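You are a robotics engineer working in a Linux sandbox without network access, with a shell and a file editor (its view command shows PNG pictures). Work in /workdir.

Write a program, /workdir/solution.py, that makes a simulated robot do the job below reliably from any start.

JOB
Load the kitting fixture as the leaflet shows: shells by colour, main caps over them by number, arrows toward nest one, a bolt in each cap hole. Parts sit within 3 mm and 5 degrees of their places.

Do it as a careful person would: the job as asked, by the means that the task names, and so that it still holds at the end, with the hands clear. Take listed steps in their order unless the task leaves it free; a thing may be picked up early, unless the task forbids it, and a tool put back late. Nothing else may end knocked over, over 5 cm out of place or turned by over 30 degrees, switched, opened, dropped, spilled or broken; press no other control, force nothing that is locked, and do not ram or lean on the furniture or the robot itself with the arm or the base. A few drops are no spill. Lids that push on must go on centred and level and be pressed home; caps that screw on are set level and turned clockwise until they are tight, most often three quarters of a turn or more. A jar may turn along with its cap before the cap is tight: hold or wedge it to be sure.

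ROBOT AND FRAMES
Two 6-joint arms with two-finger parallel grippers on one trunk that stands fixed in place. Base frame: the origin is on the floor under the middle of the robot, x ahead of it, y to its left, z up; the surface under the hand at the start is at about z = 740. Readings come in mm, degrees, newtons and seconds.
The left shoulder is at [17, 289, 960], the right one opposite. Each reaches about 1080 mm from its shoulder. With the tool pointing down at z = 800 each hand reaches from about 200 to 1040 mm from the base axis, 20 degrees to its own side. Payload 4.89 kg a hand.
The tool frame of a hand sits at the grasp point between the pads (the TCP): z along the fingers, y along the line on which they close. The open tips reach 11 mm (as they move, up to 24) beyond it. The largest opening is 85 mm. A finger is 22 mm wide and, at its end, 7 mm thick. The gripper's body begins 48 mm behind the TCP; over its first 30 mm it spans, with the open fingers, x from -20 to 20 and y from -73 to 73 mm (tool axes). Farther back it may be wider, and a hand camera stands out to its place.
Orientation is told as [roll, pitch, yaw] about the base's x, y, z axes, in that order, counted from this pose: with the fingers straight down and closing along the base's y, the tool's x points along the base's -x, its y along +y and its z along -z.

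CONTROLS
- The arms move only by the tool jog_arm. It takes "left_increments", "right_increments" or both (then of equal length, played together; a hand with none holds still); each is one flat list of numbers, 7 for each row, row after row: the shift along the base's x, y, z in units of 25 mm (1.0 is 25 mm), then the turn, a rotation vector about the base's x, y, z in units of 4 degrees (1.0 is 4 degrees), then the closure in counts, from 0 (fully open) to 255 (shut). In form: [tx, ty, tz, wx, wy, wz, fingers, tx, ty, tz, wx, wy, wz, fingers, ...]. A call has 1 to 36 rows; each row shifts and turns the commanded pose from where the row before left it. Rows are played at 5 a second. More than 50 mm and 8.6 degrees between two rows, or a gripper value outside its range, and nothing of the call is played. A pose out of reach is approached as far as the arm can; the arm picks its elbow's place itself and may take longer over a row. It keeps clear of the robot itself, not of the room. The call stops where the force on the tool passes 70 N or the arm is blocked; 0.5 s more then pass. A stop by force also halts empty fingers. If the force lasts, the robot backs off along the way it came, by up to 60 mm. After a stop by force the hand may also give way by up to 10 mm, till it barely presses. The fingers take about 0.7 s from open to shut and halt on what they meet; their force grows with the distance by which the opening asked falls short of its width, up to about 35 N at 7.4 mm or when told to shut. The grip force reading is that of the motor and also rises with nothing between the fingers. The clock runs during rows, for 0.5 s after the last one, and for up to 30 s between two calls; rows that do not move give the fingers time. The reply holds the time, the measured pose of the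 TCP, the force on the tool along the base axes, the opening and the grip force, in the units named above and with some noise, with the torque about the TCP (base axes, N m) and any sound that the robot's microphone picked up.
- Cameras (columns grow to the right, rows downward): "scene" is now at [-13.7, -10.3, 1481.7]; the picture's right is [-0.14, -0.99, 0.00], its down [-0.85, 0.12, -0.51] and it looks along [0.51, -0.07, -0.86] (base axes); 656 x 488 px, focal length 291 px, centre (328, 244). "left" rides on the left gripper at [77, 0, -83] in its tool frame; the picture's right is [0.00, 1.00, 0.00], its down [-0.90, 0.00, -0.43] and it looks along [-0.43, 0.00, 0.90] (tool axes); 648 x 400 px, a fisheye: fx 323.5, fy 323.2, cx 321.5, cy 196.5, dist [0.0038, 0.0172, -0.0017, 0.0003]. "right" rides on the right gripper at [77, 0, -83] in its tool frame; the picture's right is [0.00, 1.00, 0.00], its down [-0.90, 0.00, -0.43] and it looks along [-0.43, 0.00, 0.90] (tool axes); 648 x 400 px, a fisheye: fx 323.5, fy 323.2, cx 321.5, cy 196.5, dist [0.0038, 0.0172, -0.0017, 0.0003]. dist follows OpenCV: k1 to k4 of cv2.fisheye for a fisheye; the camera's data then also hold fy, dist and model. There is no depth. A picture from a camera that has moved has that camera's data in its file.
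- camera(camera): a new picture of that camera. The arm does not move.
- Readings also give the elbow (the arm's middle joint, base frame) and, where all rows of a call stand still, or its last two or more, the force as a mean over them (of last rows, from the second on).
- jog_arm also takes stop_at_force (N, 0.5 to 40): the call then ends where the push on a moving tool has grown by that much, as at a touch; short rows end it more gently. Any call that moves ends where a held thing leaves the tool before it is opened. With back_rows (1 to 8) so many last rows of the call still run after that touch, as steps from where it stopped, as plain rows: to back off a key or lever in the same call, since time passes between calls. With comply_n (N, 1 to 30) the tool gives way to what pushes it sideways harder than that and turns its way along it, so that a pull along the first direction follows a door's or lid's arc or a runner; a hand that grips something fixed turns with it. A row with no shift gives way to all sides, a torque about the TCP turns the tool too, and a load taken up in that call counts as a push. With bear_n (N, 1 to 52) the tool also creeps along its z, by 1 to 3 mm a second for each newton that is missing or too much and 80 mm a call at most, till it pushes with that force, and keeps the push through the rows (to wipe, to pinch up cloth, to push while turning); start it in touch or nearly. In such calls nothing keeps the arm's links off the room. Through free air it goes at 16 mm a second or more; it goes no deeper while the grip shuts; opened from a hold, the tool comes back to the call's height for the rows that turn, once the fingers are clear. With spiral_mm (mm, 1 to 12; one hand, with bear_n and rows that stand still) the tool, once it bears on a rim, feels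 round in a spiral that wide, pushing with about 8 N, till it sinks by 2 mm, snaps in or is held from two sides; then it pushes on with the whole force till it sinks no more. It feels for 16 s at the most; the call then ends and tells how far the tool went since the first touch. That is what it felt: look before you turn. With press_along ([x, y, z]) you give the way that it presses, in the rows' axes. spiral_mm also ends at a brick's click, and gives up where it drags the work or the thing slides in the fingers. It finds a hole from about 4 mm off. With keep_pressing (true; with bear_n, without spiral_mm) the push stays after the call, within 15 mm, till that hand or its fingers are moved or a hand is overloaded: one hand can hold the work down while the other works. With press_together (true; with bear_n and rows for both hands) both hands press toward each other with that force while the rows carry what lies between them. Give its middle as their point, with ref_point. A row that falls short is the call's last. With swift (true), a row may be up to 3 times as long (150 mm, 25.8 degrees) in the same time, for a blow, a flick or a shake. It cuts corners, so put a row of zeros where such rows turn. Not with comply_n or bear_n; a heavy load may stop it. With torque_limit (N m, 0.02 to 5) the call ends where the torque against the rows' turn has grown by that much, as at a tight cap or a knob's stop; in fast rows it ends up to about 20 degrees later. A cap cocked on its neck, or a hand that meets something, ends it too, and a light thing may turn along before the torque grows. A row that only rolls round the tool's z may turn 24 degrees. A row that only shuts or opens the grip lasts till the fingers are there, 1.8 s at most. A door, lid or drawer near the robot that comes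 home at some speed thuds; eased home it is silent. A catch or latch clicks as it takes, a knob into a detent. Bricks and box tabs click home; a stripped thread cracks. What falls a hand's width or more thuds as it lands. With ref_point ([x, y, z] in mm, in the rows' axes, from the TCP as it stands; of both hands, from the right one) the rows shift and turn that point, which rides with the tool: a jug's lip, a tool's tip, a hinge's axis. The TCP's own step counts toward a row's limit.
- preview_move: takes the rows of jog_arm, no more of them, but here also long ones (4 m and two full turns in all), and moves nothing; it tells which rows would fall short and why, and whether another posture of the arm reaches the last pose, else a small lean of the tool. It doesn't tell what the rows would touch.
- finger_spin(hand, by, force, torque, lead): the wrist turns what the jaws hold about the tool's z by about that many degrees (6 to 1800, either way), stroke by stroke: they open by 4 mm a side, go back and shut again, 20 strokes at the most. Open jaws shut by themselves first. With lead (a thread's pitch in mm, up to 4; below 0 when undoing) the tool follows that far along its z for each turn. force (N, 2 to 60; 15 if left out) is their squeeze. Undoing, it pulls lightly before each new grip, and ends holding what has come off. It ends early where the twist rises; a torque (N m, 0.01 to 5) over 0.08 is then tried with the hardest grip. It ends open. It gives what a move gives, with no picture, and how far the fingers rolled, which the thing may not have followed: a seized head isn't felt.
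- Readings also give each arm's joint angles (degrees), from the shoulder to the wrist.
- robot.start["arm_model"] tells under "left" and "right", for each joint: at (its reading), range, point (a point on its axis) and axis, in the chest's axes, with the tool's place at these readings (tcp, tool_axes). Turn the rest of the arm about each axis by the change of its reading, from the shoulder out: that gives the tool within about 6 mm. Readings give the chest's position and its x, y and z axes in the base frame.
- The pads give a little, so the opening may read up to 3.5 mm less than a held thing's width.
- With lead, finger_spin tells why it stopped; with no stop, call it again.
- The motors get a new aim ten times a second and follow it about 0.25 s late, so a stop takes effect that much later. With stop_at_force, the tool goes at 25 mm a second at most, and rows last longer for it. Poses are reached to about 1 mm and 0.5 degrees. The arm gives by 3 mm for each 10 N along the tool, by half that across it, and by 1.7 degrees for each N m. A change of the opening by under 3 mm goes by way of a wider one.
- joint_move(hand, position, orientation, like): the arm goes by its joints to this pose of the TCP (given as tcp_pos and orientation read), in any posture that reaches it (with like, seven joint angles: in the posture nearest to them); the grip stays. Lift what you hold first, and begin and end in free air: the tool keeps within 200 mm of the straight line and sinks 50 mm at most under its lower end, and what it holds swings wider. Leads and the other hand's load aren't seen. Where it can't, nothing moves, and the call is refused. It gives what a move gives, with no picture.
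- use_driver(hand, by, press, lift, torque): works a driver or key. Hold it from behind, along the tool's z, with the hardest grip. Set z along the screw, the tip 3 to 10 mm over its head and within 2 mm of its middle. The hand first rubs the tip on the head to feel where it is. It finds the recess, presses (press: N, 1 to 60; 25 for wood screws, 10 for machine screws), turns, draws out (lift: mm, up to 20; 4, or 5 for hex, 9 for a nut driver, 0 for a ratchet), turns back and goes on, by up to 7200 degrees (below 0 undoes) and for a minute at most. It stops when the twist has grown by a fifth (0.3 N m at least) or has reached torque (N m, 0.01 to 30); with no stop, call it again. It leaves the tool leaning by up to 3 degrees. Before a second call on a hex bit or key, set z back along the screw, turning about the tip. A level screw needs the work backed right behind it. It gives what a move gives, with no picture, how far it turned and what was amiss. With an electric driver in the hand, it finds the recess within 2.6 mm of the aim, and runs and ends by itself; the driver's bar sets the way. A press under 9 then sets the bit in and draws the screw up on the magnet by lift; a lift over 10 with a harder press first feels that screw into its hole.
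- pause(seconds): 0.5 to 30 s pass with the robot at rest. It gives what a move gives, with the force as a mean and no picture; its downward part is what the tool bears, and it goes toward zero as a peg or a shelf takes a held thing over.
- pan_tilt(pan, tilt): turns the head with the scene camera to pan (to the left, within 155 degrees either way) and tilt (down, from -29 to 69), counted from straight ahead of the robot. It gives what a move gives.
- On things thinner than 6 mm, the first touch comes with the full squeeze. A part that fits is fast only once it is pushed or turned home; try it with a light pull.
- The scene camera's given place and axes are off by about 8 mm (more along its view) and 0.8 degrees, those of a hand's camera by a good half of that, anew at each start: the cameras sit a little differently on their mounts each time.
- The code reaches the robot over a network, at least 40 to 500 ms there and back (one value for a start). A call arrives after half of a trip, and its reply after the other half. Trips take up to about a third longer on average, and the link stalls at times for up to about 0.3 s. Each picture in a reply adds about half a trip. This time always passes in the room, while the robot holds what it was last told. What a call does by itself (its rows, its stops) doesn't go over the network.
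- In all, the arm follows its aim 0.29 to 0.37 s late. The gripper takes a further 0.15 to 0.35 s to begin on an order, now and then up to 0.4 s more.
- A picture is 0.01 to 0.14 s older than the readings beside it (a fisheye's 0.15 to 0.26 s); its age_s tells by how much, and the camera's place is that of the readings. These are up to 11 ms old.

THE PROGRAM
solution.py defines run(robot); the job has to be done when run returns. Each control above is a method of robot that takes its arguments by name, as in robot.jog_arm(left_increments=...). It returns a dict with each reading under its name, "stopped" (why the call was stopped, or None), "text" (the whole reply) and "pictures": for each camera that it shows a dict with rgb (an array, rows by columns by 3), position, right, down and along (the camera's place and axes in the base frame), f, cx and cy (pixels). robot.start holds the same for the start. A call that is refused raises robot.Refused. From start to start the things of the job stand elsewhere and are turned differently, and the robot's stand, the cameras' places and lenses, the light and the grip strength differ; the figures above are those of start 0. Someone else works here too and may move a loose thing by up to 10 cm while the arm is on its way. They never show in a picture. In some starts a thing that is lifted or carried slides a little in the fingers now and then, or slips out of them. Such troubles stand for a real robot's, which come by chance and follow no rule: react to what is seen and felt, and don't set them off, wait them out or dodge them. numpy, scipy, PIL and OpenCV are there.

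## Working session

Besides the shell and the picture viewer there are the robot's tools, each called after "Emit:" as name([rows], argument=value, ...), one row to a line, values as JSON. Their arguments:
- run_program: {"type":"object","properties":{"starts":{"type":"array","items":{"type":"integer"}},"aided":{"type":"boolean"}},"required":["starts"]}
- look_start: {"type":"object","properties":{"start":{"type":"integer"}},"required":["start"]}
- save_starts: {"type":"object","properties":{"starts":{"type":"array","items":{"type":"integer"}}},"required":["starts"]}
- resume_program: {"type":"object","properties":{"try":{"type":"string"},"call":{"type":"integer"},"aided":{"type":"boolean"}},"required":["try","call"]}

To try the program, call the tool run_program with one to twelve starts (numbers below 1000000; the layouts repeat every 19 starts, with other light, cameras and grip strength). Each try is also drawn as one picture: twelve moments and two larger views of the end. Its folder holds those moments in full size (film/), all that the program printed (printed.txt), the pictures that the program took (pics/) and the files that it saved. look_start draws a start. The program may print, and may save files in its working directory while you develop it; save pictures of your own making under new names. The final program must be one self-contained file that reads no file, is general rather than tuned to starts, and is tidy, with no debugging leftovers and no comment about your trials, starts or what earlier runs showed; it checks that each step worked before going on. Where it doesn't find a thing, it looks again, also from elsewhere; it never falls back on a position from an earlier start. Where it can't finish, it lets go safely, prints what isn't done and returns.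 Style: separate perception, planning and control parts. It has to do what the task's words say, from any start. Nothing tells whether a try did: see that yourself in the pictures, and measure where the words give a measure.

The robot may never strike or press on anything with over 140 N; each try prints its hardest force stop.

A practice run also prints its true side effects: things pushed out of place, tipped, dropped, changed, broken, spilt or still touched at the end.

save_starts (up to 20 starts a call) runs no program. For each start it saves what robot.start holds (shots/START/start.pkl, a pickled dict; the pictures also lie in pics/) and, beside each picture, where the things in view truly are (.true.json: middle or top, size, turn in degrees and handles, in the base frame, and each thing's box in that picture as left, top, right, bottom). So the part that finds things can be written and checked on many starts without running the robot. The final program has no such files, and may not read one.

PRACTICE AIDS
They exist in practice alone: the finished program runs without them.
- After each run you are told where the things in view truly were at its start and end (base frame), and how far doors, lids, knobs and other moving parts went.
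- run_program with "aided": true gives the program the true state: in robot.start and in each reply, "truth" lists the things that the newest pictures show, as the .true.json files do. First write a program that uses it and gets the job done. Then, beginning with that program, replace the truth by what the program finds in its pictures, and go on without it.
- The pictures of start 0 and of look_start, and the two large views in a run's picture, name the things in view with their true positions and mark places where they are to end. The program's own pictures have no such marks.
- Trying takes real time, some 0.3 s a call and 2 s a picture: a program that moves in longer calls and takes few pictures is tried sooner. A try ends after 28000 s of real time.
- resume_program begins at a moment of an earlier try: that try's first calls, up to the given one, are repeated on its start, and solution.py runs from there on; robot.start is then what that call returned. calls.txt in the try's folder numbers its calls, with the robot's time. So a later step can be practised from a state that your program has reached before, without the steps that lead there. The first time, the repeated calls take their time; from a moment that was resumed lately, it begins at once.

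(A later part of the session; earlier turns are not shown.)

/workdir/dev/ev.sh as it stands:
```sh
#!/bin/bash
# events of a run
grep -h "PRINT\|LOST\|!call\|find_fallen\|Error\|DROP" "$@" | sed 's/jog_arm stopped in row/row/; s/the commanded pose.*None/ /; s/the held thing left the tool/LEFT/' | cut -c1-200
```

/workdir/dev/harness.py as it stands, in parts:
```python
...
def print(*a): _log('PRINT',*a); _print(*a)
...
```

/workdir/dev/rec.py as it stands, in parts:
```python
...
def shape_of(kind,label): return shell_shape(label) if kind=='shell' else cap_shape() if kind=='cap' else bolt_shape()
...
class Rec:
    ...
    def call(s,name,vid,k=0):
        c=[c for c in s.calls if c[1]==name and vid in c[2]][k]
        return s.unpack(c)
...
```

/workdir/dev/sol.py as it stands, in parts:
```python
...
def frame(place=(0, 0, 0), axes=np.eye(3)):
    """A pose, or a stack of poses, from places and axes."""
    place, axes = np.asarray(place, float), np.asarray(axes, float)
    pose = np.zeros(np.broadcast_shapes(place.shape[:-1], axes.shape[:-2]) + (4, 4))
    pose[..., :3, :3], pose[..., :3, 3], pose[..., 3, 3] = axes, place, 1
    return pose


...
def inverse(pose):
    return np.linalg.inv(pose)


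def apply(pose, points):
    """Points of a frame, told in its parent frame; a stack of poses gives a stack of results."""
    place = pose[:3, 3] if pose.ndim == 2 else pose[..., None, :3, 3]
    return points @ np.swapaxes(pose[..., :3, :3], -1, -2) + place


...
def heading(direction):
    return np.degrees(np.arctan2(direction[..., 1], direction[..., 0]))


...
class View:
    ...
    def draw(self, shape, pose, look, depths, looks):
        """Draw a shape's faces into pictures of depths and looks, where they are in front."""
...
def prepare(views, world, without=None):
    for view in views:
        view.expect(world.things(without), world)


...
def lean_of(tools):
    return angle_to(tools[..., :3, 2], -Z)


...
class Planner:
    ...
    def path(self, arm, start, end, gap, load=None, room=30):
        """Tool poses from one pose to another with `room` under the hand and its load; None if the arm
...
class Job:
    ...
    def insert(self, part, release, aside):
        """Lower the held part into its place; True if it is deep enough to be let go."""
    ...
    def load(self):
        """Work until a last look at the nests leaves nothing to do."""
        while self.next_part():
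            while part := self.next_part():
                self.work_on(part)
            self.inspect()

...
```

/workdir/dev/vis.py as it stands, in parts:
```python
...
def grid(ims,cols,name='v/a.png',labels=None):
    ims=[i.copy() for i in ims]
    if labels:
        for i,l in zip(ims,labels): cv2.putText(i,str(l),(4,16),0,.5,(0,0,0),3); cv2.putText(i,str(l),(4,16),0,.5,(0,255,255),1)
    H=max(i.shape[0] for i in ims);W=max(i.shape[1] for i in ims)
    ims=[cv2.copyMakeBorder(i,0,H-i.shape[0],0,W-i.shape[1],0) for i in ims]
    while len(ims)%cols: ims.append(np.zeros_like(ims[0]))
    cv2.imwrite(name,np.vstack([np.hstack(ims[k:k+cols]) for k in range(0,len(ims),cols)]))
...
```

```bash
cd /workdir; s(){ awk -v a=$2 -v b=$3 '$1>=a && $1<=b' runs/015_start$1/log.txt | cut -c1-200; echo; }; s 22 858 1150 | grep "transfer\|release\|close\|PRINT\|preview"; s 13 2928 3064 | grep -v settle | head -40; grep "close 12" runs/015_start*/log.txt | cut -c1-120
```

```text
 858.3 transfer cap 3 call 409 ('left', '[738.1 199.8 766.    0.   -9.5]', 35, 55) 3.0s
 881.6    close 35 31.0 misreading [-0.  -0.2 -0.1  0.1  0.4  0.3] 39.7 call 417
 881.6    release [-184.   290.3   12.    -0.1  127.3 -127.3] tool [401.5 348.9 766.6   0.3  -0. ] fall 0.0 n 78 3.3s
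 892.5    release [-174.   320.3   12.    -0.1  127.3 -127.3] tool [410.9 378.5 766.8   0.9   0.1] fall 0.0 n 19 2.6s
 921.0    preview: right hand would fall short: row 16, 17, 18, 19, 20, 21 (row 16: the arm would meet the other arm; short by 36.0 mm and 2.0 degrees; no clear posture reaches the last pose from here
 921.0    preview: right hand would fall short: row 16, 17, 18, 19, 20, 21 (row 16: the arm would meet the other arm; short by 37.0 mm and 7.0 degrees; no clear posture reaches the last pose from here
 921.0    preview: right hand would fall short: row 16, 17, 18, 19, 20, 21 (row 16: the arm would meet the other arm; short by 37.0 mm and 7.0 degrees; no clear posture reaches the last pose from here
 921.0    preview: right hand would fall short: row 16, 17, 18, 19, 20, 21 (row 16: the arm would meet the other arm; short by 37.0 mm and 7.0 degrees; no clear posture reaches the last pose from here
 921.0    preview: right hand would fall short: row 16, 17, 18, 19, 20, 21 (row 16: the arm would meet the other arm; short by 36.0 mm and 2.0 degrees; no clear posture reaches the last pose from here
 921.0    preview: right hand would fall short: row 16, 17, 18, 19, 20, 21 (row 16: the arm would meet the other arm; short by 37.0 mm and 7.0 degrees; no clear posture reaches the last pose from here
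 921.0    preview: right hand would fall short: row 16, 17, 18, 19, 20, 21 (row 16: the arm would meet the other arm; short by 37.0 mm and 7.0 degrees; no clear posture reaches the last pose from here
 921.0    preview: right hand would fall short: row 16, 17, 18, 19, 20, 21 (row 16: the arm would meet the other arm; short by 36.0 mm and 2.0 degrees; no clear posture reaches the last pose from here
 921.0 transfer cap 3 call 442 ('left', '[411.2 379.  766.    0.   -0.5]', 35, 55) 5.7s
 943.5    close 35 31.2 misreading [ 0.3 -1.1 -0.2 -0.5  0.3  0. ] 39.3 call 450
 943.5    release [-174.   310.3   12.    -0.1  127.3 -127.3] tool [409.1 368.9 766.2   0.5  -0. ] fall 0.0 n 3 2.6s
 948.0    release [-174.   310.3   12.    -0.1  127.3 -127.3] tool [410.  367.2 766.2   0.5  -1.1] fall 0.0 n 3 2.7s
 970.8    preview: right hand would fall short: row 16, 17, 18, 19, 20, 21 (row 16: the arm would meet the other arm; short by 36.0 mm and 1.0 degrees; no clear posture reaches the last pose from here
 970.8    preview: right hand would fall short: row 16, 17, 18, 19, 20, 21 (row 16: the arm would meet the other arm; short by 36.0 mm and 8.0 degrees; no clear posture reaches the last pose from here
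 970.8    preview: right hand would fall short: row 16, 17, 18, 19, 20, 21 (row 16: the arm would meet the other arm; short by 36.0 mm and 8.0 degrees; no clear posture reaches the last pose from here
 970.8    preview: right hand would fall short: row 16, 17, 18, 19, 20, 21 (row 16: the arm would meet the other arm; short by 36.0 mm and 8.0 degrees; no clear posture reaches the last pose from here
 970.8    preview: right hand would fall short: row 16, 17, 18, 19, 20, 21 (row 16: the arm would meet the other arm; short by 36.0 mm and 8.0 degrees; no clear posture reaches the last pose from here
 970.8    preview: right hand would fall short: row 16, 17, 18, 19, 20, 21 (row 16: the arm would meet the other arm; short by 36.0 mm and 1.0 degrees; no clear posture reaches the last pose from here
 970.8    preview: right hand would fall short: row 16, 17, 18, 19, 20, 21 (row 16: the arm would meet the other arm; short by 36.0 mm and 8.0 degrees; no clear posture reaches the last pose from here
 970.8    preview: right hand would fall short: row 16, 17, 18, 19, 20, 21 (row 16: the arm would meet the other arm; short by 36.0 mm and 1.0 degrees; no clear posture reaches the last pose from here
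 970.8 transfer cap 3 call 472 ('left', '[411.  369.7 766.    0.   -0.2]', 35, 55) 6.2s
 991.4    close 35 31.2 misreading [ 0.3 -0.5  0.  -0.1 -0.   0.2] 39.9 call 479
 991.4    release [-184.   300.3   12.    -0.1  127.3 -127.3] tool [402.  358.9 765.    0.2  -0. ] fall 0.0 n 3 2.5s
 998.6    release [-184.   300.3   12.    -0.1  127.3 -127.3] tool [399.8 357.4 766.7   0.9  -1.3] fall 0.0 n 4 2.5s
1027.3    preview: right hand would fall short: row 16, 17, 18, 19, 20 (row 16: the arm would meet the other arm; short by 44.0 mm and 9.0 degrees; no clear posture reaches the last pose from here)
1027.3    preview: right hand would fall short: row 16, 17, 18, 19, 20 (row 16: the arm would meet the other arm; short by 44.0 mm and 9.0 degrees; no clear posture reaches the last pose from here)
1027.3    preview: right hand would fall short: row 16, 17, 18, 19, 20 (row 16: the arm would meet the other arm; short by 44.0 mm and 2.0 degrees; no clear posture reaches the last pose from here)
1027.3    preview: right hand would fall short: row 16, 17, 18, 19, 20 (row 16: the arm would meet the other arm; short by 44.0 mm and 9.0 degrees; no clear posture reaches the last pose from here)
1027.3    preview: right hand would fall short: row 16, 17, 18, 19, 20 (row 16: the arm would meet the other arm; short by 44.0 mm and 9.0 degrees; no clear posture reaches the last pose from here)
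1027.3    preview: right hand would fall short: row 16, 17, 18, 19, 20 (row 16: the arm would meet the other arm; short by 44.0 mm and 2.0 degrees; no clear posture reaches the last pose from here)
1027.3    preview: right hand would fall short: row 16, 17, 18, 19, 20 (row 16: the arm would meet the other arm; short by 44.0 mm and 9.0 degrees; no clear posture reaches the last pose from here)
1027.3    preview: right hand would fall short: row 16, 17, 18, 19, 20 (row 16: the arm would meet the other arm; short by 44.0 mm and 2.0 degrees; no clear posture reaches the last pose from here)
1027.3 transfer cap 3 call 504 ('left', '[399.4 358.6 766.    0.   -1.9]', 35, 55) 5.7s
1048.9    close 35 31.3 misreading [ 0.2 -0.4 -0.  -0.   0.   0.2] 39.7 call 512
1048.9    release [-184.   290.3   12.    -0.1  127.3 -127.3] tool [399.9 348.9 765.6   0.1  -0. ] fall 0.0 n 3 2.3s
1054.2    release [-184.   290.3   12.    -0.1  127.3 -127.3] tool [400.  348.8 765.6   0.2  -1. ] fall 0.0 n 3 2.8s
1077.0    preview: right hand would fall short: row 16, 17, 18, 19, 20 (row 16: the arm would meet the other arm; short by 44.0 mm and 8.0 degrees; no clear posture reaches the last pose from here)
1077.0    preview: right hand would fall short: row 16, 17, 18, 19, 20 (row 16: the arm would meet the other arm; short by 43.0 mm and 2.0 degrees; no clear posture reaches the last pose from here)
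1077.0    preview: right hand would fall short: row 16, 17, 18, 19, 20 (row 16: the arm would meet the other arm; short by 44.0 mm and 8.0 degrees; no clear posture reaches the last pose from here)
1077.0    preview: right hand would fall short: row 16, 17, 18, 19, 20 (row 16: the arm would meet the other arm; short by 44.0 mm and 8.0 degrees; no clear posture reaches the last pose from here)
1077.0    preview: right hand would fall short: row 16, 17, 18, 19, 20 (row 16: the arm would meet the other arm; short by 44.0 mm and 8.0 degrees; no clear posture reaches the last pose from here)
1077.0    preview: right hand would fall short: row 16, 17, 18, 19, 20 (row 16: the arm would meet the other arm; short by 43.0 mm and 2.0 degrees; no clear posture reaches the last pose from here)
1077.0    preview: right hand would fall short: row 16, 17, 18, 19, 20 (row 16: the arm would meet the other arm; short by 44.0 mm and 8.0 degrees; no clear posture reaches the last pose from here)
1077.0    preview: right hand would fall short: row 16, 17, 18, 19, 20 (row 16: the arm would meet the other arm; short by 43.0 mm and 2.0 degrees; no clear posture reaches the last pose from here)
1077.0 transfer cap 3 call 535 ('left', '[400.9 350.2 766.    0.   -1.5]', 35, 55) 5.9s
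1098.4    close 35 30.8 misreading [ 0.2 -0.5  0.  -0.1 -0.   0.2] 39.6 call 543
1098.4    release [-184.   290.3   12.    -0.1  127.3 -127.3] tool [401.4 348.9 767.4   0.   -0. ] fall 0.0 n 2 2.6s
1103.3    release [-184.   290.3   12.    -0.1  127.3 -127.3] tool [400.3 348.9 767.4   0.1  -0.8] fall 0.0 n 2 2.8s
1130.2    preview: right hand would fall short: row 16, 17, 18, 19, 20 (row 16: the arm would meet the other arm; short by 45.0 mm and 8.0 degrees; no clear posture reaches the last pose from here)
1130.2    preview: right hand would fall short: row 16, 17, 18, 19, 20 (row 16: the arm would meet the other arm; short by 45.0 mm and 2.0 degrees; no clear posture reaches the last pose from here)
1130.2    preview: right hand would fall short: row 16, 17, 18, 19, 20 (row 16: the arm would meet the other arm; short by 45.0 mm and 8.0 degrees; no clear posture reaches the last pose from here)
1130.2    preview: right hand would fall short: row 16, 17, 18, 19, 20 (row 16: the arm would meet the other arm; short by 45.0 mm and 8.0 degrees; no clear posture reaches the last pose from here)
1130.2    preview: right hand would fall short: row 16, 17, 18, 19, 20 (row 16: the arm would meet the other arm; short by 45.0 mm and 8.0 degrees; no clear posture reaches the last pose from here)
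1130.2    preview: right hand would fall short: row 16, 17, 18, 19, 20 (row 16: the arm would meet the other arm; short by 45.0 mm and 2.0 degrees; no clear posture reaches the last pose from here)
1130.2    preview: right hand would fall short: row 16, 17, 18, 19, 20 (row 16: the arm would meet the other arm; short by 45.0 mm and 8.0 degrees; no clear posture reaches the last pose from here)
1130.2    preview: right hand would fall short: row 16, 17, 18, 19, 20 (row 16: the arm would meet the other arm; short by 45.0 mm and 2.0 degrees; no clear posture reaches the last pose from here)
1130.2 transfer cap 3 call 568 ('left', '[399.3 350.5 766.    0.   -1.7]', 35, 55) 5.8s
2928.1    find_fallen bolt [293, 294, 295] [ 520.7 -341.9  744.2  -53.3   56.5  113.8] s0.92 a0.44 e0.68 n7910  TRUE d=[-0.4 -0.4  0.9] yaw=28.0 tilt=64 1.9s
2928.1    track cap 5 [293, 294, 295] [ 535.4 -237.7  774.    -0.4   -0.1   -0.1] s0.89 a0.21 e0.75 n65714 d [ 0.9 -0.7  0.  -0.4 -0.1 -0. ]  0.2s
2928.1    track bolt [293, 294, 295] [ 584.4 -368.5  748.    -0.6    0.1   -0.4] s0.91 a0.48 e0.71 n4756 d [-0.2  1.3  0.  -0.6  0.1 -0.4] TRUE d=[-0.5 -1.   0.5] yaw=-22.0 tilt=0 0.2s
2928.1    track bolt [293, 294, 295] [ 474.1 -423.2  748.4    0.1    0.3   -0.3] s0.90 a0.46 e0.70 n8475 d [-0.2  0.8  0.4  0.1  0.3 -0.3] TRUE d=[-0.7 -0.3  0.9] yaw=29.0 tilt=0 0.3s
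2928.1 transfer bolt call 1116 ('right', '[ 500.7 -290.8  787.2   20.8   99.5]', 9, 29) 1.5s
2939.2    track bolt [296] [ 520.9 -342.5  743.4  -58.3   42.1   96.4] s0.93 a0.43 e0.66 n2389 d [ 0.2 -1.  -0.1  0.9  0.5  0.3] TRUE d=[-0.2 -1.4  0.8] yaw=28.0 tilt=64 0.1s
2946.4    feel [-0.4  0.3  0.5] F [0.5, 0.4, 0.1]
2946.4    track bolt [297] [ 520.8 -341.7  742.8  -57.4   41.3   96.7] s0.95 a0.44 e0.66 n5749 d [0.  0.4 0.2 1.  0.4 0.1] TRUE d=[-0.2 -1.   1. ] yaw=28.0 tilt=64 0.2s
2950.4    close 9 9.7 misreading [0. 0. 0. 0. 0. 0.] 27.7 call 1123
2950.4    release [  43.9 -186.5   34.     0.     0.    30. ] tool [ 564.8 -241.7  850.3   44.    17.8] fall 7.6 n 43 0.2s
2953.8    find_in_hand bolt [298] [ 520.4 -340.8  797.7  -55.2   38.4   99. ] s0.97 a0.44 e0.77 n5528 slide [ 3.2 -0.1 -2.4  0.2 -3.8 -0.5] TRUE d=[-0.1 -1.7  3.2] yaw=29.0 tilt=64 0.6s
2953.8    release [  43.9 -186.5   34.     0.     0.    30. ] tool [ 568.6 -240.4  849.6   40.3   17.1] fall 6.6 n 42 0.2s
2962.4    find_in_hand bolt [299] [ 597.5 -231.3  842.6    0.1   -6.4   30. ] s0.98 a-0.01 e0.80 n4628 slide [-9.7  0.1  7.3 -0.1 -6.2 -0.1] TRUE d=[9.6 2.3 1.8] yaw=-39.0 tilt=6 0.5s
2962.4    release [  43.9 -186.5   34.     0.     0.    30. ] tool [ 557.  -244.1  857.5   34.1   17. ] fall 14.0 n 4 0.2s
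2967.1    find_in_hand bolt [300] [ 578.9 -237.4  839.5    0.1   -0.1   30.1] s0.99 a-0.01 e0.72 n4583 slide [-0.1 -0.4 -0.1 -0.1 -0.   0.1] TRUE d=[9.8 2.5 1. ] yaw=-40.0 tilt=12 0.4s
2967.1    track cap 5 [300] [ 535.2 -237.6  774.    -0.2    0.    -0. ] s0.95 a0.35 e0.77 n20259 d [-0.2 -0.   0.   0.2  0.1  0.1]  0.1s
2978.4    feel [ 0.8 -0.1 38. ] F [0.6, -0.6, 0.3]
2978.4    release [  43.9 -186.5   34.     0.     0.    30. ] tool [ 556.8 -243.7  857.5   34.1   17.1] fall 14.1 n 2 0.2s
2981.6    find_in_hand bolt [301] [ 574.5 -238.5  838.1   -0.3    0.7   30. ] s0.98 a-0.02 e0.71 n4770 slide [ 2.3 -0.1 -2.   0.1  0.5  0. ] TRUE d=[7.  1.9 1.6] yaw=-40.0 tilt=12 0.3s
2981.6    release [  43.9 -186.5   34.     0.     0.    30. ] tool [ 559.7 -242.7  856.    34.5   17.1] fall 13.0 n 2 0.1s
2985.8    find_in_hand bolt [302] [ 577.5 -237.2  841.1   -0.     0.2   30.1] s0.98 a-0.02 e0.77 n4809 slide [ 0.6  0.4 -0.4 -0.   0.2 -0.1] TRUE d=[5.6 1.8 1.6] yaw=-40.0 tilt=11 0.4s
2985.8    track cap 5 [302] [ 535.1 -237.4  774.    -0.3    0.1   -0. ] s0.95 a0.37 e0.77 n19174 d [-0.2  0.3 -0.   0.1  0.1  0. ]  0.1s
2997.0    feel [ 0.4 -0.7 37.2] F [1.2, -0.3, -0.2]
2997.0    release [  43.9 -186.5   34.     0.     0.    30. ] tool [ 560.5 -242.9  854.9   34.8   17. ] fall 11.9 n 2 0.2s
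2999.8    find_in_hand bolt [303] [ 576.  -237.7  838.1   -0.3    0.2   30.2] s0.98 a-0.02 e0.77 n4881 slide [ 0.7 -0.2 -0.6  0.   0.3 -0.1] TRUE d=[4.1 1.6 1.6] yaw=-39.0 tilt=11 0.4s
2999.8    release [  43.9 -186.5   34.     0.     0.    30. ] tool [ 561.3 -242.4  854.9   35.1   16.9] fall 11.9 n 2 0.2s
3004.6    find_in_hand bolt [304] [ 576.1 -238.   839.4    0.2    1.    30.3] s0.97 a-0.03 e0.77 n4994 slide [ 0.9  0.1 -1.6 -0.1  1.  -0.1] TRUE d=[3.  1.  1.9] yaw=-39.0 tilt=10 0.3s
3004.6    track cap 5 [304] [ 535.3 -237.4  774.    -0.4   -0.    -0.1] s0.94 a0.35 e0.77 n19558 d [-0.1  0.2  0.   0.   0.1  0. ]  0.1s
3009.9    feel [ 0.4 -0.3 38.4] F [0.6, -0.3, -0.1]
3009.9    release [  43.9 -186.5   34.     0.     0.    30. ] tool [ 562.9 -242.   854.2   36.1   16.8] fall 11.9 n 2 0.2s
3012.6    find_in_hand bolt [305] [ 576.1 -239.4  838.6   -0.1    1.7   29.8] s0.97 a-0.03 e0.77 n5212 slide [ 1.9  0.  -1.4 -0.2  1.5 -0. ] TRUE d=[ 0.3 -0.   1. ] yaw=-40.0 tilt=10 0.4s
3012.6    release [  43.9 -186.5   34.     0.     0.    30. ] tool [ 565.2 -241.4  851.7   37.6   16.7] fall 9.4 n 2 0.2s
3017.3    find_in_hand bolt [306] [ 571.2 -239.3  840.1   -0.5    9.9   30.1] s0.96 a-0.04 e0.77 n5297 slide [-5.3 -0.5  1.5 -0.1  9.8 -0.2] TRUE d=[0.8 0.2 0.9] yaw=-39.0 tilt=8 0.4s
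3017.3    release [  43.9 -186.5   34.     0.     0.    30. ] tool [ 560.5 -242.2  850.4   47.5   16.3] fall 11.1 n 5 0.2s
3021.7    find_in_hand bolt [307] [ 595.7 -231.3  845.5    0.8  -12.8   29.9] s0.98 a-0.02 e0.75 n4668 slide [ -0.6   0.2   4.7  -0.2 -12.6   0. ] TRUE d=[8.  2.4 2.9] yaw=-39.0 tilt=2 0.4s
3021.7    release [  43.9 -186.5   34.     0.     0.    30. ] tool [ 557.6 -243.4  857.4   34.9   16.5] fall 14.6 n 6 0.2s
3026.9    find_in_hand bolt [308] [ 576.3 -238.5  839.6   -0.2    0.2   30.2] s0.98 a-0.02 e0.76 n4765 slide [ 1.4  0.2 -1.1  0.1  0.1 -0.1] TRUE d=[6.4 1.7 1.1] yaw=-40.0 tilt=11 0.4s
3026.9    track cap 5 [308] [ 535.4 -237.4  774.    -0.3   -0.    -0. ] s0.94 a0.35 e0.77 n19826 d [-0.   0.2  0.   0.1  0.   0. ]  0.1s
3038.2    feel [ 0.   0.4 37.2] F [0.1, 0.7, -0.3]
3038.2    release [  43.9 -186.5   34.     0.     0.    30. ] tool [ 559.3 -243.   856.    35.    16.4] fall 13.2 n 2 0.2s
runs/015_start10/log.txt:3438.5    close 12 13.3 misreading [0. 0. 0. 0. 0. 0.] 42.9 call 1308
runs/015_start11/log.txt:1824.1    close 12 0.0 misreading [0. 0. 0. 0. 0. 0.] 31.7 call 830
runs/015_start11/log.txt:1904.1    close 12 0.0 misreading [0. 0. 0. 0. 0. 0.] 34.7 call 862
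runs/015_start11/log.txt:1991.1    close 12 0.0 misreading [0. 0. 0. 0. 0. 0.] 31.5 call 894
runs/015_start11/log.txt:2073.0    close 12 0.0 misreading [0. 0. 0. 0. 0. 0.] 32.4 call 926
runs/015_start11/log.txt:2154.9    close 12 0.0 misreading [0. 0. 0. 0. 0. 0.] 33.9 call 958
runs/015_start11/log.txt:2240.8    close 12 13.3 misreading [0. 0. 0. 0. 0. 0.] 43.9 call 989
runs/015_start16/log.txt:3015.3    close 12 0.0 misreading [0. 0. 0. 0. 0. 0.] 24.0 call 1293
```

```bash
cd /workdir; cat > dev/mh.py <<'EOF'
# in-hand overlays, zoomed on the middle of the picture
from rec import *
R={}; ims=[]; L=[]
for a0 in sys.argv[1:]:
    run,a=a0.split('/'); r=R.setdefault(run,None) or Rec(run if '_' in run else '015_start'+run); R[run]=r
    vs,w,p,args,T=r.call('find_in_hand',int(a)); prepare(vs,w,p); v=vs[0]
    im=vis.draw(v,[(p.shape,T,(0,0,255))],None,2,gamma=.55)
    ims.append(im[130:730,480:800]); L.append(a0)
    print(a0,'held',np.r_[(inverse(args[0])@T@frame(85*Z))[:3,3],(inverse(args[0])@T)[:3,2]])
vis.grid(ims,6,labels=L)
EOF
python dev/mh.py 11/189 11/190 13/236 13/237 13/238 9/295 9/296 9/297 13/298 13/299 13/300 13/307
```

```text
11/189 held [ 6.85  0.22 15.97  0.42  0.   -0.91]
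11/190 held [-2.07  0.44 27.04  0.46  0.01 -0.89]
13/236 held [ 9.59  0.76 -1.18  0.22  0.   -0.97]
13/237 held [11.36  0.81 -2.58  0.5   0.01 -0.87]
13/238 held [ 1.63  0.74  7.15  0.46  0.01 -0.89]
9/295 held [ 1.79  0.34 20.79  0.66  0.01 -0.75]
9/296 held [ 1.48  0.09 22.01  0.75  0.   -0.66]
9/297 held [ 1.3   0.02 22.34  0.77  0.   -0.64]
13/298 held [-18.19   0.09  -5.63  -0.65   0.01  -0.76]
13/299 held [-27.22   0.22  -0.28  -0.56   0.01  -0.83]
13/300 held [-27.34  -0.24  -0.35  -0.56   0.01  -0.83]
13/307 held [-27.    -0.15  -0.87  -0.57   0.01  -0.82]
```

View /workdir/v/a.png

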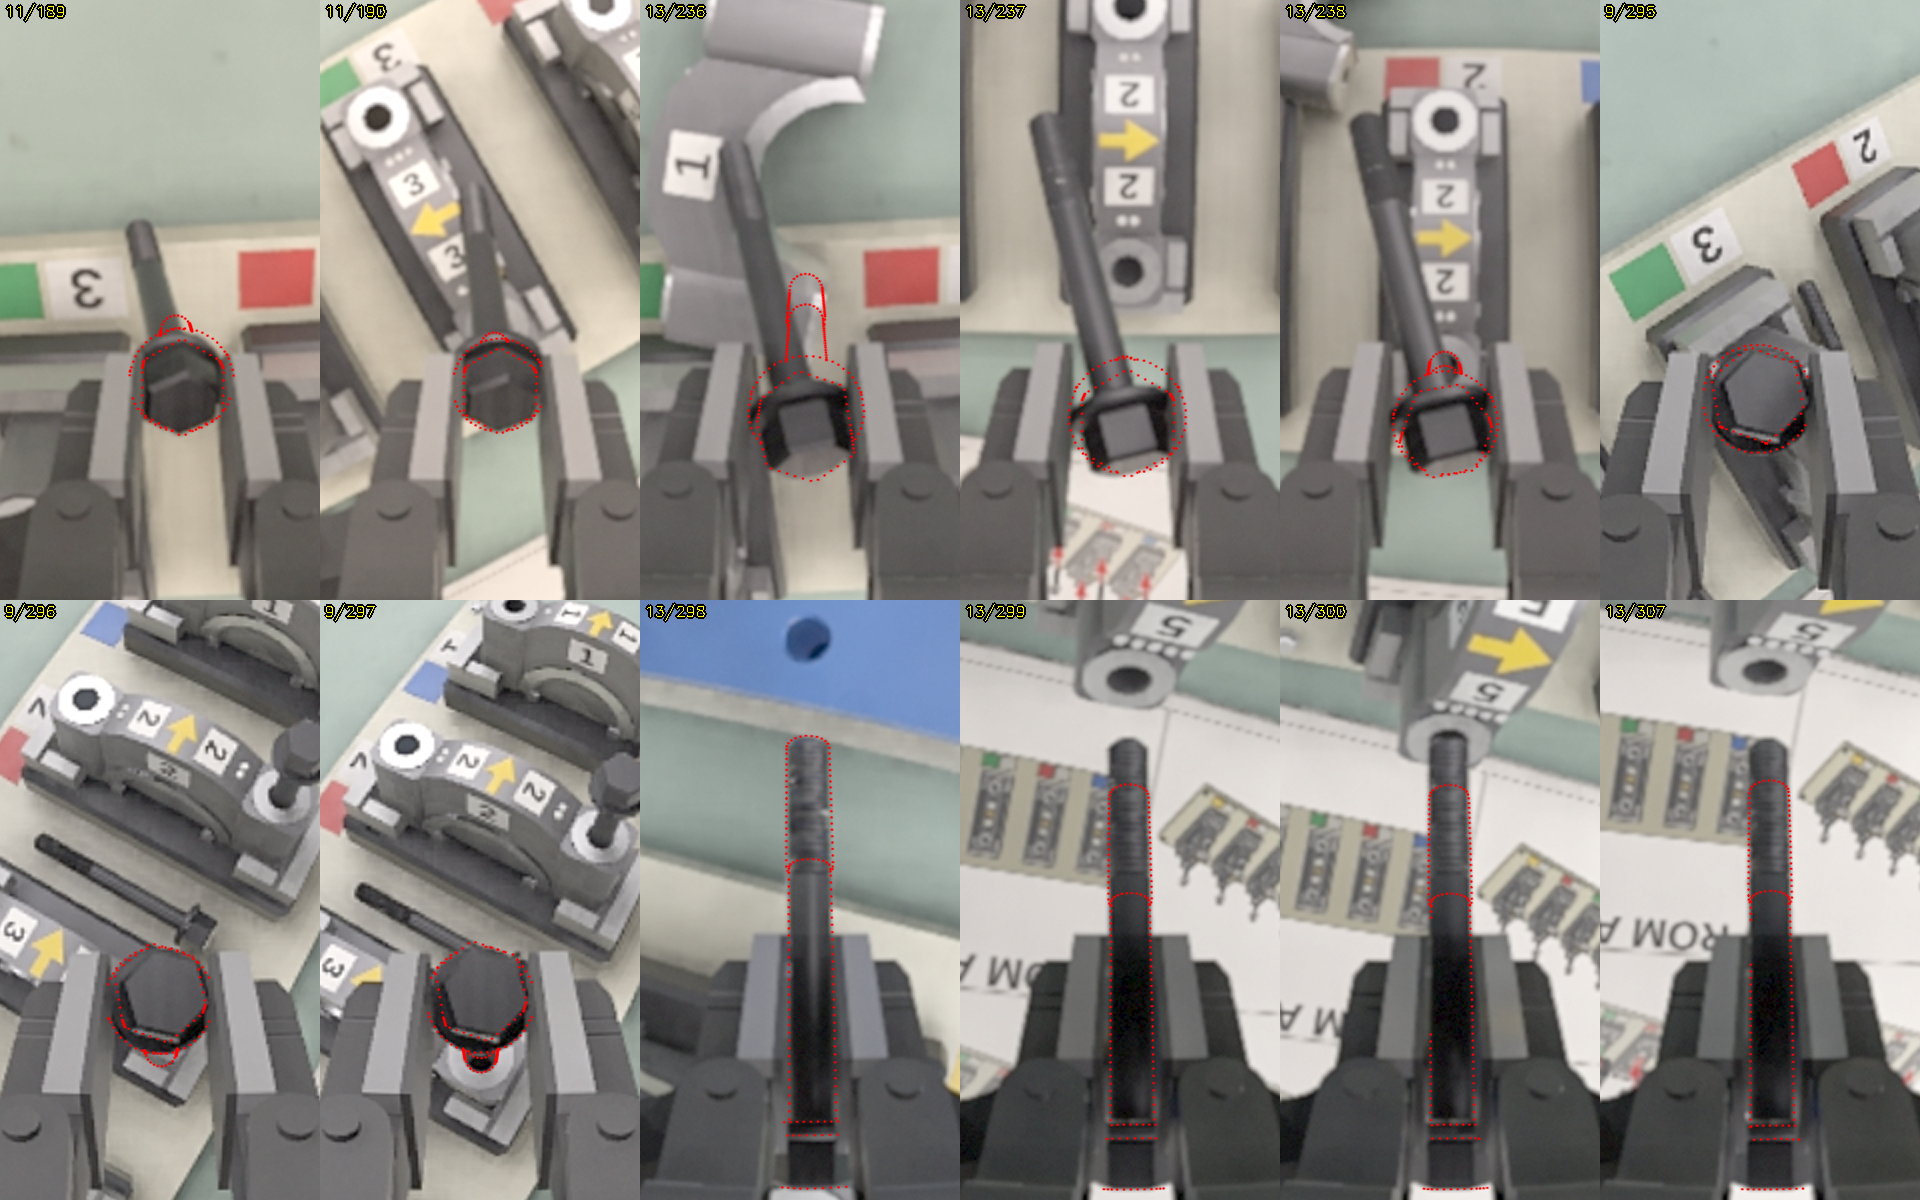

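```bash
cd /workdir; bash dev/ev.sh runs/015_start16/log.txt | grep -v "in note_drop\|slipped out" | cut -c1-170 | awk '{k=$0; sub(/^ *[0-9.]+ +/,"",k); gsub(/[-0-9.\[\], ]+/," ",k); c[k]++; if (c[k]<=4) print}' | head -60; n=$(grep -n "out of reach" runs/015_start16/log.txt | head -1 | cut -d: -f1); sed -n "$((n-8)),$((n+14))p" runs/015_start16/log.txt | cut -c1-250
```

```text
 295.1 DROP red shell [-42.5  78.4  85.1]
 319.8    find_fallen red shell [34, 35, 36] [358.5 -57.3 766.3 151.   89.8  -8.2] s0.93 a0.59 e0.65 n2720  TRUE d=[-0.   1.3  0.2] yaw=-28.0 tilt=169 3.1s
 349.9    find_fallen red shell [37, 38, 39] [358.9 -57.6 767.8 149.3  89.6 -14. ] s0.94 a0.59 e0.76 n7631  TRUE d=[-0.3  0.2  1.7] yaw=-28.0 tilt=169 1.8s
 429.0    LOST red shell in put_down [301.  -49.  749.5]
 451.3    find_fallen red shell [46, 47, 48] [321.8 -48.3 751.3  71.3 -64.6 -64.6] s0.70 a0.31 e0.69 n2457  TRUE d=[-0.3 -0.7  2.4] yaw=166.0 tilt=90 2.5s
 480.5    find_fallen red shell [49, 50, 51] [322.2 -48.2 750.6  71.7 -65.2 -65.2] s0.89 a0.48 e0.77 n7117  TRUE d=[-0.  -0.5  1.6] yaw=166.0 tilt=90 2.0s
 535.7    LOST red shell in put_down [301.  -49.  753.2]
 641.0    LOST green shell in look [342.   68.3 753.3]
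 641.0 PRINT green shell: it is no longer between the fingers
 665.0    find_fallen green shell [70, 71, 72] [ 279.6   53.6  740.6    0.1   -0.4 -160. ] s0.96 a0.63 e0.76 n7093  TRUE d=[-0.4 -0.3  0.9] yaw=-70.0 tilt=0 2.4s
 693.3    find_fallen green shell [73, 74, 75] [ 279.5   53.7  740.9    0.4   -0.  -160.3] s0.96 a0.62 e0.74 n19138  TRUE d=[-0.5 -0.3  1.2] yaw=-70.0 tilt=0 1.8s
 866.7    LOST cap 5 in confirm [301.  -99.  795.9]
 866.7    LOST cap 5 in put_down [301.  -99.  795.9]
 888.4    find_fallen cap 5 [98, 99, 100] [250.1 -97.4 796.4   0.7  90.1  -0.7] s0.89 a0.48 e0.65 n15343   2.4s
 916.0    find_fallen cap 5 [101, 102, 103] [250.  -97.4 796.4   0.6  90.   -0.7] s0.90 a0.48 e0.61 n34744   2.2s
 933.5    LOST cap 5 in confirm [279.  -97.5 795.9]
 933.5 PRINT cap 5: it is no longer between the fingers
 957.5    find_fallen cap 5 [106, 107, 108] [250.1 -97.4 796.3   0.6  90.2  -0.8] s0.88 a0.43 e0.59 n15856   2.1s
 985.2    find_fallen cap 5 [109, 110, 111] [250.1 -97.6 796.6   0.6  89.9  -0.6] s0.87 a0.40 e0.56 n37051   2.0s
1001.1    LOST cap 5 in confirm [278.9 -97.5 795.9]
1001.1 PRINT cap 5: it is no longer between the fingers
1102.1    !call 484 jog_arm  None ['left hand out of reach, approached as far as the arm can'] [296.5, -103.3, 807.8] F [0.4, -0.5, 0.8] gap 44.9
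1103.5 PRINT cap 5: the left arm stopped: out of reach
1103.5    !call 485 jog_arm  None ['left hand out of reach, approached as far as the arm can'] [296.5, -103.3, 807.6] F [-1.2, 0.5, -0.3] gap 44.9
1104.7    LOST cap 5 in pick_up [301.  -99.  769.4]
1104.7 PRINT cap 5: no way to grip it was found
1104.7    !call 510 jog_arm  None ['left hand out of reach, approached as far as the arm can'] [296.5, -103.3, 807.7] F [-0.1, -0.4, -0.2] gap 44.9
1125.0    !call 512 jog_arm  None ['left hand out of reach, approached as far as the arm can'] [296.5, -103.3, 807.6] F [0.0, 0.1, -0.2] gap 84.8
1127.3 PRINT cap 5: the left arm stopped: out of reach
1130.2 PRINT cap 5: the left arm stopped: out of reach
1133.1 PRINT cap 5: the left arm stopped: out of reach
1251.7 DROP cap 4 [-205.1  350.5   50.4]
1277.6    find_fallen cap 4 [137, 138, 139] [281.2 393.7 740.1   0.6  -0.5 -88.7] s0.87 a0.52 e0.63 n18893  TRUE d=[-0.1 -0.3  0.5] yaw=-179.0 tilt=0 1.7s
1305.1    find_fallen cap 4 [140, 141, 142] [280.8 393.8 740.4  -0.2   0.1 -88.7] s0.89 a0.56 e0.68 n51877  TRUE d=[-0.1 -0.2  0.8] yaw=-179.0 tilt=0 1.5s
1382.4 DROP cap 3 [ -0.7   0.6 101.7]
1407.2    find_fallen cap 3 [151, 152, 153] [510.2   0.8 754.    0.   -0.1   1.4] s0.87 a0.23 e0.70 n22504  TRUE d=[ 0.2 -0.2  0.4] yaw=-89.0 tilt=0 2.3s
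1436.5    find_fallen cap 3 [154, 155, 156] [510.2   0.5 754.2  -0.3  -0.    1.5] s0.86 a0.30 e0.71 n55448  TRUE d=[ 0.2 -0.4  0.6] yaw=-89.0 tilt=0 2.1s
1436.5    LOST green shell in confirm [485.4 -50.7 787.3]
1466.4    find_fallen green shell [157, 158, 159] [488.  -93.1 781.4 174.9   8.6 -14.6] s1.00 a0.34 e0.50 n2738  TRUE d=[-2.1  0.8  1.3] yaw=97.0 tilt=169 2.6s
1494.9    find_fallen green shell [160, 161, 162] [488.3 -95.3 778.5 177.7   5.7   5.2] s1.00 a0.43 e0.34 n7267  TRUE d=[ 1.  -0.8 -1.7] yaw=97.0 tilt=169 1.4s
1558.1    LOST green shell in confirm [489.  -95.8 765.3]
1558.1 PRINT green shell: it is not where it was
1611.7    find_fallen green shell [172, 173, 174] None   2.0s
1658.8    find_fallen green shell [175, 176, 177, 178] None   2.6s
1700.9    find_fallen green shell [179, 180, 181, 182, 183, 184] [486.3 -98.2 784.6 -18.5 173.9   9.5] s1.00 a0.21 e0.58 n1437  TRUE d=[-0.7 -1.7  4.4] yaw=97.0 tilt=169 
1729.9    find_fallen green shell [185, 186, 187] None   1.7s
1809.4    find_fallen green shell [188, 189, 190, 191, 192, 193, 194, 195, 196, 197, 198, 199] [486.3 -95.2 781.8 -11.3 167.5   1.8] s1.00 a0.24 e0.63 n3368  TRUE d=[1.1 
1845.9    find_fallen green shell [200, 201, 202] None   2.1s
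1845.9 PRINT green shell: it was not found
1988.3    find_fallen green shell [213, 214, 215, 216, 217, 218] [ 484.9  -95.4  783.2 -160.7  -13.9  -16. ] s0.99 a0.20 e0.50 n1910  TRUE d=[-0.9  3.9  3.8] yaw=97.0 til
2097.7    find_fallen green shell [222, 223, 224, 225, 226, 227, 228, 229, 230, 231, 232, 233] [ 485.9  -93.2  787.8    3.5 -175.9   -3.4] s0.99 a0.25 e0.49 n3612  TRUE d
2132.6 PRINT green shell: it was not found
2339.8 DROP cap 1 [  0.5 185.1  99.5]
2477.8 DROP bolt [-30.8  44.9 100.2]
2502.2    find_fallen bolt [272, 273, 274] [398.9   5.4 759.4  10.2  85.1   5.1] s0.95 a0.50 e0.75 n2380  TRUE d=[ 0.2 -0.6  0.9] yaw=-103.0 tilt=86 3.4s
2531.2    find_fallen bolt [275, 276, 277] [399.3   5.5 759.2   4.6  85.7  -0.8] s0.97 a0.61 e0.69 n8335  TRUE d=[ 0.6 -0.4  0.6] yaw=-103.0 tilt=86 2.1s
2548.2    LOST bolt in confirm [445.9   2.9 762.5]
2548.2 PRINT bolt: it is no longer between the fingers
2576.1    find_fallen bolt [280, 281, 282] [398.8   5.5 759.6  42.   77.7  39.9] s0.94 a0.54 e0.84 n2218  TRUE d=[ 0.1 -0.3  0.8] yaw=-103.0 tilt=86 3.1s
2603.0    find_fallen bolt [283, 284, 285] [398.9   5.8 759.2  -2.7  85.6  -8.6] s0.98 a0.62 e0.73 n5793  TRUE d=[ 0.2 -0.1  0.8] yaw=-103.0 tilt=86 2.9s
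1075.0    preview: left hand would fall short: row 5 (row 5: the arm would meet the robot's body; short by 11.0 mm and 2.0 degrees; no clear posture reaches the last pose from here; it does with the tool turned by [-7.0, 11.0, -8.0] degrees about th
1075.0    release [-184.2  -48.7    0.    -0.    -0.  -150. ] tool [ 296.9 -101.4  783.8   45.2   30. ] fall 0.0 n 41 2.2s
1079.9    find_in_hand cap 5 [122] [251.5 -97.2 822.2 126.9  -1.2 126.5] s0.96 a0.36 e0.58 n28770 slide [0.5 0.  0.3 0.1 0.1 0. ]  0.2s
1079.9    preview: left hand would fall short: row 5 (row 5: the arm would meet the robot's body; short by 15.0 mm and 0.0 degrees; no clear posture reaches the last pose from here; it does with the tool turned by [-7.0, 11.0, -8.0] degrees about th
1079.9    release [-184.2  -48.7    0.    -0.    -0.  -150. ] tool [ 297.1 -101.3  784.4   45.3   30. ] fall 0.0 n 41 1.7s
1089.3    find_in_hand cap 5 [123] [ 302.8  -97.7  785.1   -0.3   -0.3 -150.2] s0.99 a0.38 e0.60 n28747 slide [-0.9  0.   0.2  0.2  0.4 -0.1]  0.3s
1096.7    settle [0.5 0.4 0.3]
1098.7    feel [ 0.2 -0.6  2.6] F [1.0, 2.6, 4.4]
1102.1    !call 484 jog_arm  None ['left hand out of reach, approached as far as the arm can'] [296.5, -103.3, 807.8] F [0.4, -0.5, 0.8] gap 44.9
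1103.5 PRINT cap 5: the left arm stopped: out of reach
1103.5    !call 485 jog_arm  None ['left hand out of reach, approached as far as the arm can'] [296.5, -103.3, 807.6] F [-1.2, 0.5, -0.3] gap 44.9
1104.7    preview: left hand would fall short: row 1 (row 1: the arm would meet the other arm; short by 58.0 mm and 0.0 degrees; another posture of the arm reaches the last pose)
1104.7    preview: left hand would fall short: row 1 (row 1: the arm would meet the other arm; short by 58.0 mm and 0.0 degrees; another posture of the arm reaches the last pose)
1104.7    preview: left hand would fall short: row 1 (row 1: the arm would meet the other arm; short by 60.0 mm and 0.0 degrees; another posture of the arm reaches the last pose)
1104.7    preview: left hand would fall short: row 1 (row 1: the arm would meet the other arm; short by 60.0 mm and 0.0 degrees; another posture of the arm reaches the last pose)
1104.7    preview: left hand would fall short: row 1 (row 1: the arm would meet the other arm; short by 60.0 mm and 0.0 degrees; another posture of the arm reaches the last pose)
1104.7    preview: left hand would fall short: row 1 (row 1: the arm would meet the other arm; short by 60.0 mm and 0.0 degrees; another posture of the arm reaches the last pose)
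1104.7    preview: left hand would fall short: row 1 (row 1: the arm would meet the other arm; short by 58.0 mm and 0.0 degrees; another posture of the arm reaches the last pose)
1104.7    preview: left hand would fall short: row 1 (row 1: the arm would meet the other arm; short by 58.0 mm and 0.0 degrees; another posture of the arm reaches the last pose)
1104.7    preview: left hand would fall short: row 1 (row 1: the arm would meet the other arm; short by 58.0 mm and 0.0 degrees; another posture of the arm reaches the last pose)
1104.7    preview: left hand would fall short: row 1 (row 1: the arm would meet the other arm; short by 58.0 mm and 0.0 degrees; another posture of the arm reaches the last pose)
1104.7    preview: left hand would fall short: row 1 (row 1: the arm would meet the other arm; short by 58.0 mm and 0.0 degrees; another posture of the arm reaches the last pose)
1104.7    preview: left hand would fall short: row 1 (row 1: the arm would meet the other arm; short by 58.0 mm and 0.0 degrees; another posture of the arm reaches the last pose)
```

```bash
cd /workdir; grep -n "PRINT" runs/015_start16/log.txt | cut -c1-90 | awk '{k=$0; sub(/^[0-9]+: *[0-9.]+ +/,"",k); if (k!=p) {if (c>1) print "   x" c; print; c=0}; c++; p=k} END{print "  x" c}' | tail -42; n=$(grep -n "right hand out of reach" runs/015_start16/log.txt | head -1 | cut -d: -f1); sed -n "$((n-8)),$((n+8))p" runs/015_start16/log.txt | cut -c1-330; cat runs/015_start*/log.txt runs/014*/log.txt | grep -o "row [0-9]*: the [a-z' ]*" | sed 's/row [0-9]*: //' | sort | uniq -c
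```

```text
49: 297.5 PRINT red shell: it slipped out of the fingers
113: 641.0 PRINT green shell: it is no longer between the fingers
188: 933.5 PRINT cap 5: it is no longer between the fingers
   x2
220:1103.5 PRINT cap 5: the left arm stopped: out of reach
248:1104.7 PRINT cap 5: no way to grip it was found
251:1127.3 PRINT cap 5: the left arm stopped: out of reach
   x6
293:1254.0 PRINT cap 4: it slipped out of the fingers
323:1384.6 PRINT cap 3: it slipped out of the fingers
352:1558.1 PRINT green shell: it is not where it was
360:1845.9 PRINT green shell: it was not found
   x2
399:2342.2 PRINT cap 1: it slipped out of the fingers
429:2480.1 PRINT bolt: it slipped out of the fingers
441:2548.2 PRINT bolt: it is no longer between the fingers
   x4
494:3015.3 PRINT bolt: the fingers did not get hold of it
502:3086.4 PRINT bolt: it is not where it was
513:3161.3 PRINT bolt: it is no longer between the fingers
   x3
578:3490.7 PRINT bolt: it slipped out of the fingers
   x2
629:3772.8 PRINT bolt: the right arm stopped: out of reach
   x59
1608:7651.4 PRINT Not in place: green shell, cap 3, bolt, bolt, bolt, bolt
  x1
3749.8    release [-210.4  301.3    5.     0.    86.3   -0. ] tool [334.7 255.6 770.   12.1  -0.6] fall 0.0 n 36 0.3s
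3757.7    find_in_hand bolt [408] [275.2 251.2 758.9  -0.1  86.1   0.1] s0.98 a0.59 e0.77 n7098 slide [-0.4 -0.4 -0.3  0.  -0.3  0.2] TRUE d=[ 0.6 -0.7 -1.9] yaw=-90.0 tilt=89 0.5s
3762.0    settle [-0.4  0.2  0.6]
3763.8    feel [-1.   0.2  1.7] F [-0.6, 0.4, -0.2]
3768.3    track bolt [409] [272.3 255.9 745.   -1.7  86.3   1.8] s0.97 a0.65 e0.76 n3472 d [-2.3  6.7  0.  -0.  -0.   2.2] TRUE d=[-0.3 -0.3 -0. ] yaw=-86.0 tilt=86 0.1s
3768.3    LOST bolt in put_down [321. 251. 748.]
3768.3    preview: right hand would fall short: row 1, 2, 3 (row 1: the arm would meet the other arm; short by 146.0 mm and 10.0 degrees; another posture of the arm reaches the last pose)
3768.3    preview: right hand would fall short: row 1, 2, 3, 4, 5 (row 1: the arm would meet the other arm; short by 88.0 mm and 13.0 degrees; another posture of the arm reaches the last pose)
3768.3    !call 1604 jog_arm  None ['right hand out of reach, approached as far as the arm can'] [333.2, 257.0, 850.3] F [-0.2, -0.4, 0.3] gap 85.3
3772.8 PRINT bolt: the right arm stopped: out of reach
3772.8    !call 1605 jog_arm  None ['right hand out of reach, approached as far as the arm can'] [333.2, 257.1, 850.3] F [-0.5, 0.8, 0.2] gap 85.3
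3774.0    preview: right hand would fall short: row 1, 2 (row 1: the arm would meet the other arm; short by 151.0 mm and 16.0 degrees; another posture of the arm reaches the last pose)
3774.0    preview: right hand would fall short: row 1, 2, 3, 4 (row 1: the arm would meet the other arm; short by 130.0 mm and 19.0 degrees; another posture of the arm reaches the last pose)
3774.0    !call 1609 jog_arm  None ['right hand out of reach, approached as far as the arm can'] [333.2, 257.1, 850.3] F [0.6, 0.3, -0.4] gap 85.3
3777.8 PRINT bolt: the right arm stopped: out of reach
3777.8    !call 1610 jog_arm  None ['right hand out of reach, approached as far as the arm can'] [333.2, 257.1, 850.3] F [0.2, -0.6, -0.7] gap 85.3
3779.1    preview: right hand would fall short: row 1, 2 (row 1: the arm would meet the other arm; short by 152.0 mm and 16.0 degrees; another posture of the arm reaches the last pose)
    609 the arm would meet the other arm
     10 the arm would meet the robot's body
```

```bash
cd /workdir; ls runs/015_start16/film; sed -n 1595,1612p runs/015_start16/calls.txt; python - <<'EOF'
import sys; sys.path.insert(0,'dev')
from rec import *
r=Rec('015_start16')
for i in (405,406,407,408,409,410,411):
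    print(i,[ (round(g),np.r_[T[:3,3],lean_of(T),heading(-T[:3,0])]) for g,T in r.views[i][4]])
import pickle
s=pickle.load(open('shots/0/start.pkl','rb')); print(s['arm_model']['right'])
EOF
```

```text
00_0s.png
01_95s.png
02_347s.png
03_853s.png
04_1294s.png
05_1962s.png
06_2677s.png
07_3477s.png
08_4275s.png
09_5255s.png
10_6458s.png
11_7651s.png
1595 3760.5 s jog_arm
1596 3762.0 s jog_arm
1597 3763.8 s jog_arm
1598 3766.3 s jog_arm
1599 3768.3 s jog_arm
1600 3768.7 s camera
1601 3769.8 s preview_move
1602 3770.4 s preview_move
1603 3771.0 s preview_move
1604 3772.8 s jog_arm
1605 3774.0 s jog_arm
1606 3774.6 s preview_move
1607 3775.8 s preview_move
1608 3776.7 s preview_move
1609 3777.8 s jog_arm
1610 3779.1 s jog_arm
1611 3779.6 s preview_move
1612 3780.2 s preview_move
405 [(85, array([ 449.16,  650.77, 1010.62,    0.32,   -0.  ])), (19, array([342.04, 140.14, 832.14,  12.7 ,  85.3 ]))]
406 [(85, array([ 449.06,  650.87, 1010.62,    0.32,   -0.  ])), (19, array([354.84, 138.54, 768.74,  12.91,  84.8 ]))]
407 [(85, array([ 449.06,  650.77, 1010.62,    0.32,   -0.  ])), (9, array([355.74, 137.74, 789.24,  12.91,  84.8 ]))]
408 [(85, array([ 449.06,  650.87, 1010.62,    0.32,   -0.  ])), (9, array([334.84, 256.24, 783.74,  12.07,  -0.4 ]))]
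409 [(85, array([ 449.06,  650.77, 1010.62,    0.32,   -0.  ])), (29, array([332.94, 257.34, 839.44,  12.03,  -0.4 ]))]
410 [(85, array([ 449.16,  650.77, 1010.62,    0.32,   -0.  ])), (37, array([ 423.94, -424.86,  908.34,    0.1 ,  -60.  ]))]
411 [(85, array([ 449.06,  650.77, 1010.62,    0.32,   -0.  ])), (37, array([ 425.34, -424.36,  842.64,    0.36,  -60.  ]))]
{'at': [-9.26, 9.77, 0.0, 87.86, 97.69, 90.12, -9.31], 'range': [[-170.0, 170.0], [-95.0, 112.0], [0.0, 0.0], [2.0, 164.0], [-66.0, 273.0], [-170.0, 170.0], [-175.0, 175.0]], 'point': [[60.0, -420.0, 0.0], [82.2, -283.8, 0.0], [82.2, -283.8, 0.0], [132.3, -424.7, 418.8], [515.8, -487.2, 366.7], [536.2, -361.9, 366.7], [635.0, -378.2, 266.8]], 'axis': [[0.0, 0.0, 1.0], [0.1609, 0.987, 0.0], [0.0, 0.0, 0.0], [0.1609, 0.987, 0.0], [-0.1609, -0.987, 0.0], [-0.987, 0.1609, -0.0009], [0.0006, -0.0022, -1.0]], 'slides': [False, False, False, False, False, False, False], 'tcp': [635.1, -378.5, 124.8], 'tool_axes': [[-1.0, -0.0008, -0.0006], [-0.0008, 1.0, -0.0022], [0.0006, -0.0022, -1.0]]}
```

```bash
cd /workdir; cp -r src src_015; cat > dev/k2.py <<'EOF'
# list distinct recorded fallen situations
from rec import *
import glob,os,pickle
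out=[]
for d in sorted(glob.glob('runs/01[2345]_start*')):
    name=os.path.basename(d)
    if not os.path.exists(d+'/rec.pkl'): continue
    try: r=Rec(name)
    except Exception as e: continue
    seen={}
    for i,c in enumerate(r.calls):
        if c[1]!='find_fallen' or not c[2]: continue
        k,l,_=c[3]['parts'][c[4]]; near,within=c[5][:2]
        tr=[t for v in c[2] for t in (r.views[v][5] or []) if k in t['name']]
        known=[apply(T,shape_of(kk,ll if kk=='shell' else None).middle) for kk,ll,T in c[3]['parts'] if kk==k and T is not None]
        tr=[t for t in tr if all(np.linalg.norm(q-t['centre'])>6 for q in known) and np.linalg.norm((np.array(t['centre'])-near)[:2])<within]
        key=(k,)+tuple(np.round(np.array(tr[0]['centre'])/6)) if tr else (k,c[4],'?')
        key=key+(within,); seen[key]=seen.get(key,0)+1
        if seen[key]>1: continue
        t={tuple(t['centre']):t for t in tr}
        out.append(dict(run=name,i=i,kind=k,views=c[2],within=within,truth=[(t['centre'],t['yaw'],t['tilt']) for t in t.values()]))
pickle.dump(out,open('dev/fallen.pkl','wb'))
from collections import Counter
print(Counter((o['kind'],o['within'],len(o['truth'])>0) for o in out))
EOF
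python dev/k2.py
```

```text
Counter({('bolt', 60, True): 41, ('bolt', 260, True): 39, ('shell', 260, True): 26, ('shell', 60, True): 25, ('cap', 60, True): 21, ('cap', 260, True): 20, ('shell', 60, False): 12, ('bolt', 60, False): 11, ('shell', 260, False): 8, ('bolt', 260, False): 8, ('bolt', 2000, True): 5, ('bolt', 150, True): 5, ('cap', 260, False): 3, ('cap', 60, False): 3, ('cap', 150, True): 3, ('bolt', 150, False): 2, ('cap', 2000, True): 2, ('shell', 150, False): 1, ('shell', 2000, False): 1, ('shell', 150, True): 1, ('shell', 2000, True): 1})
```

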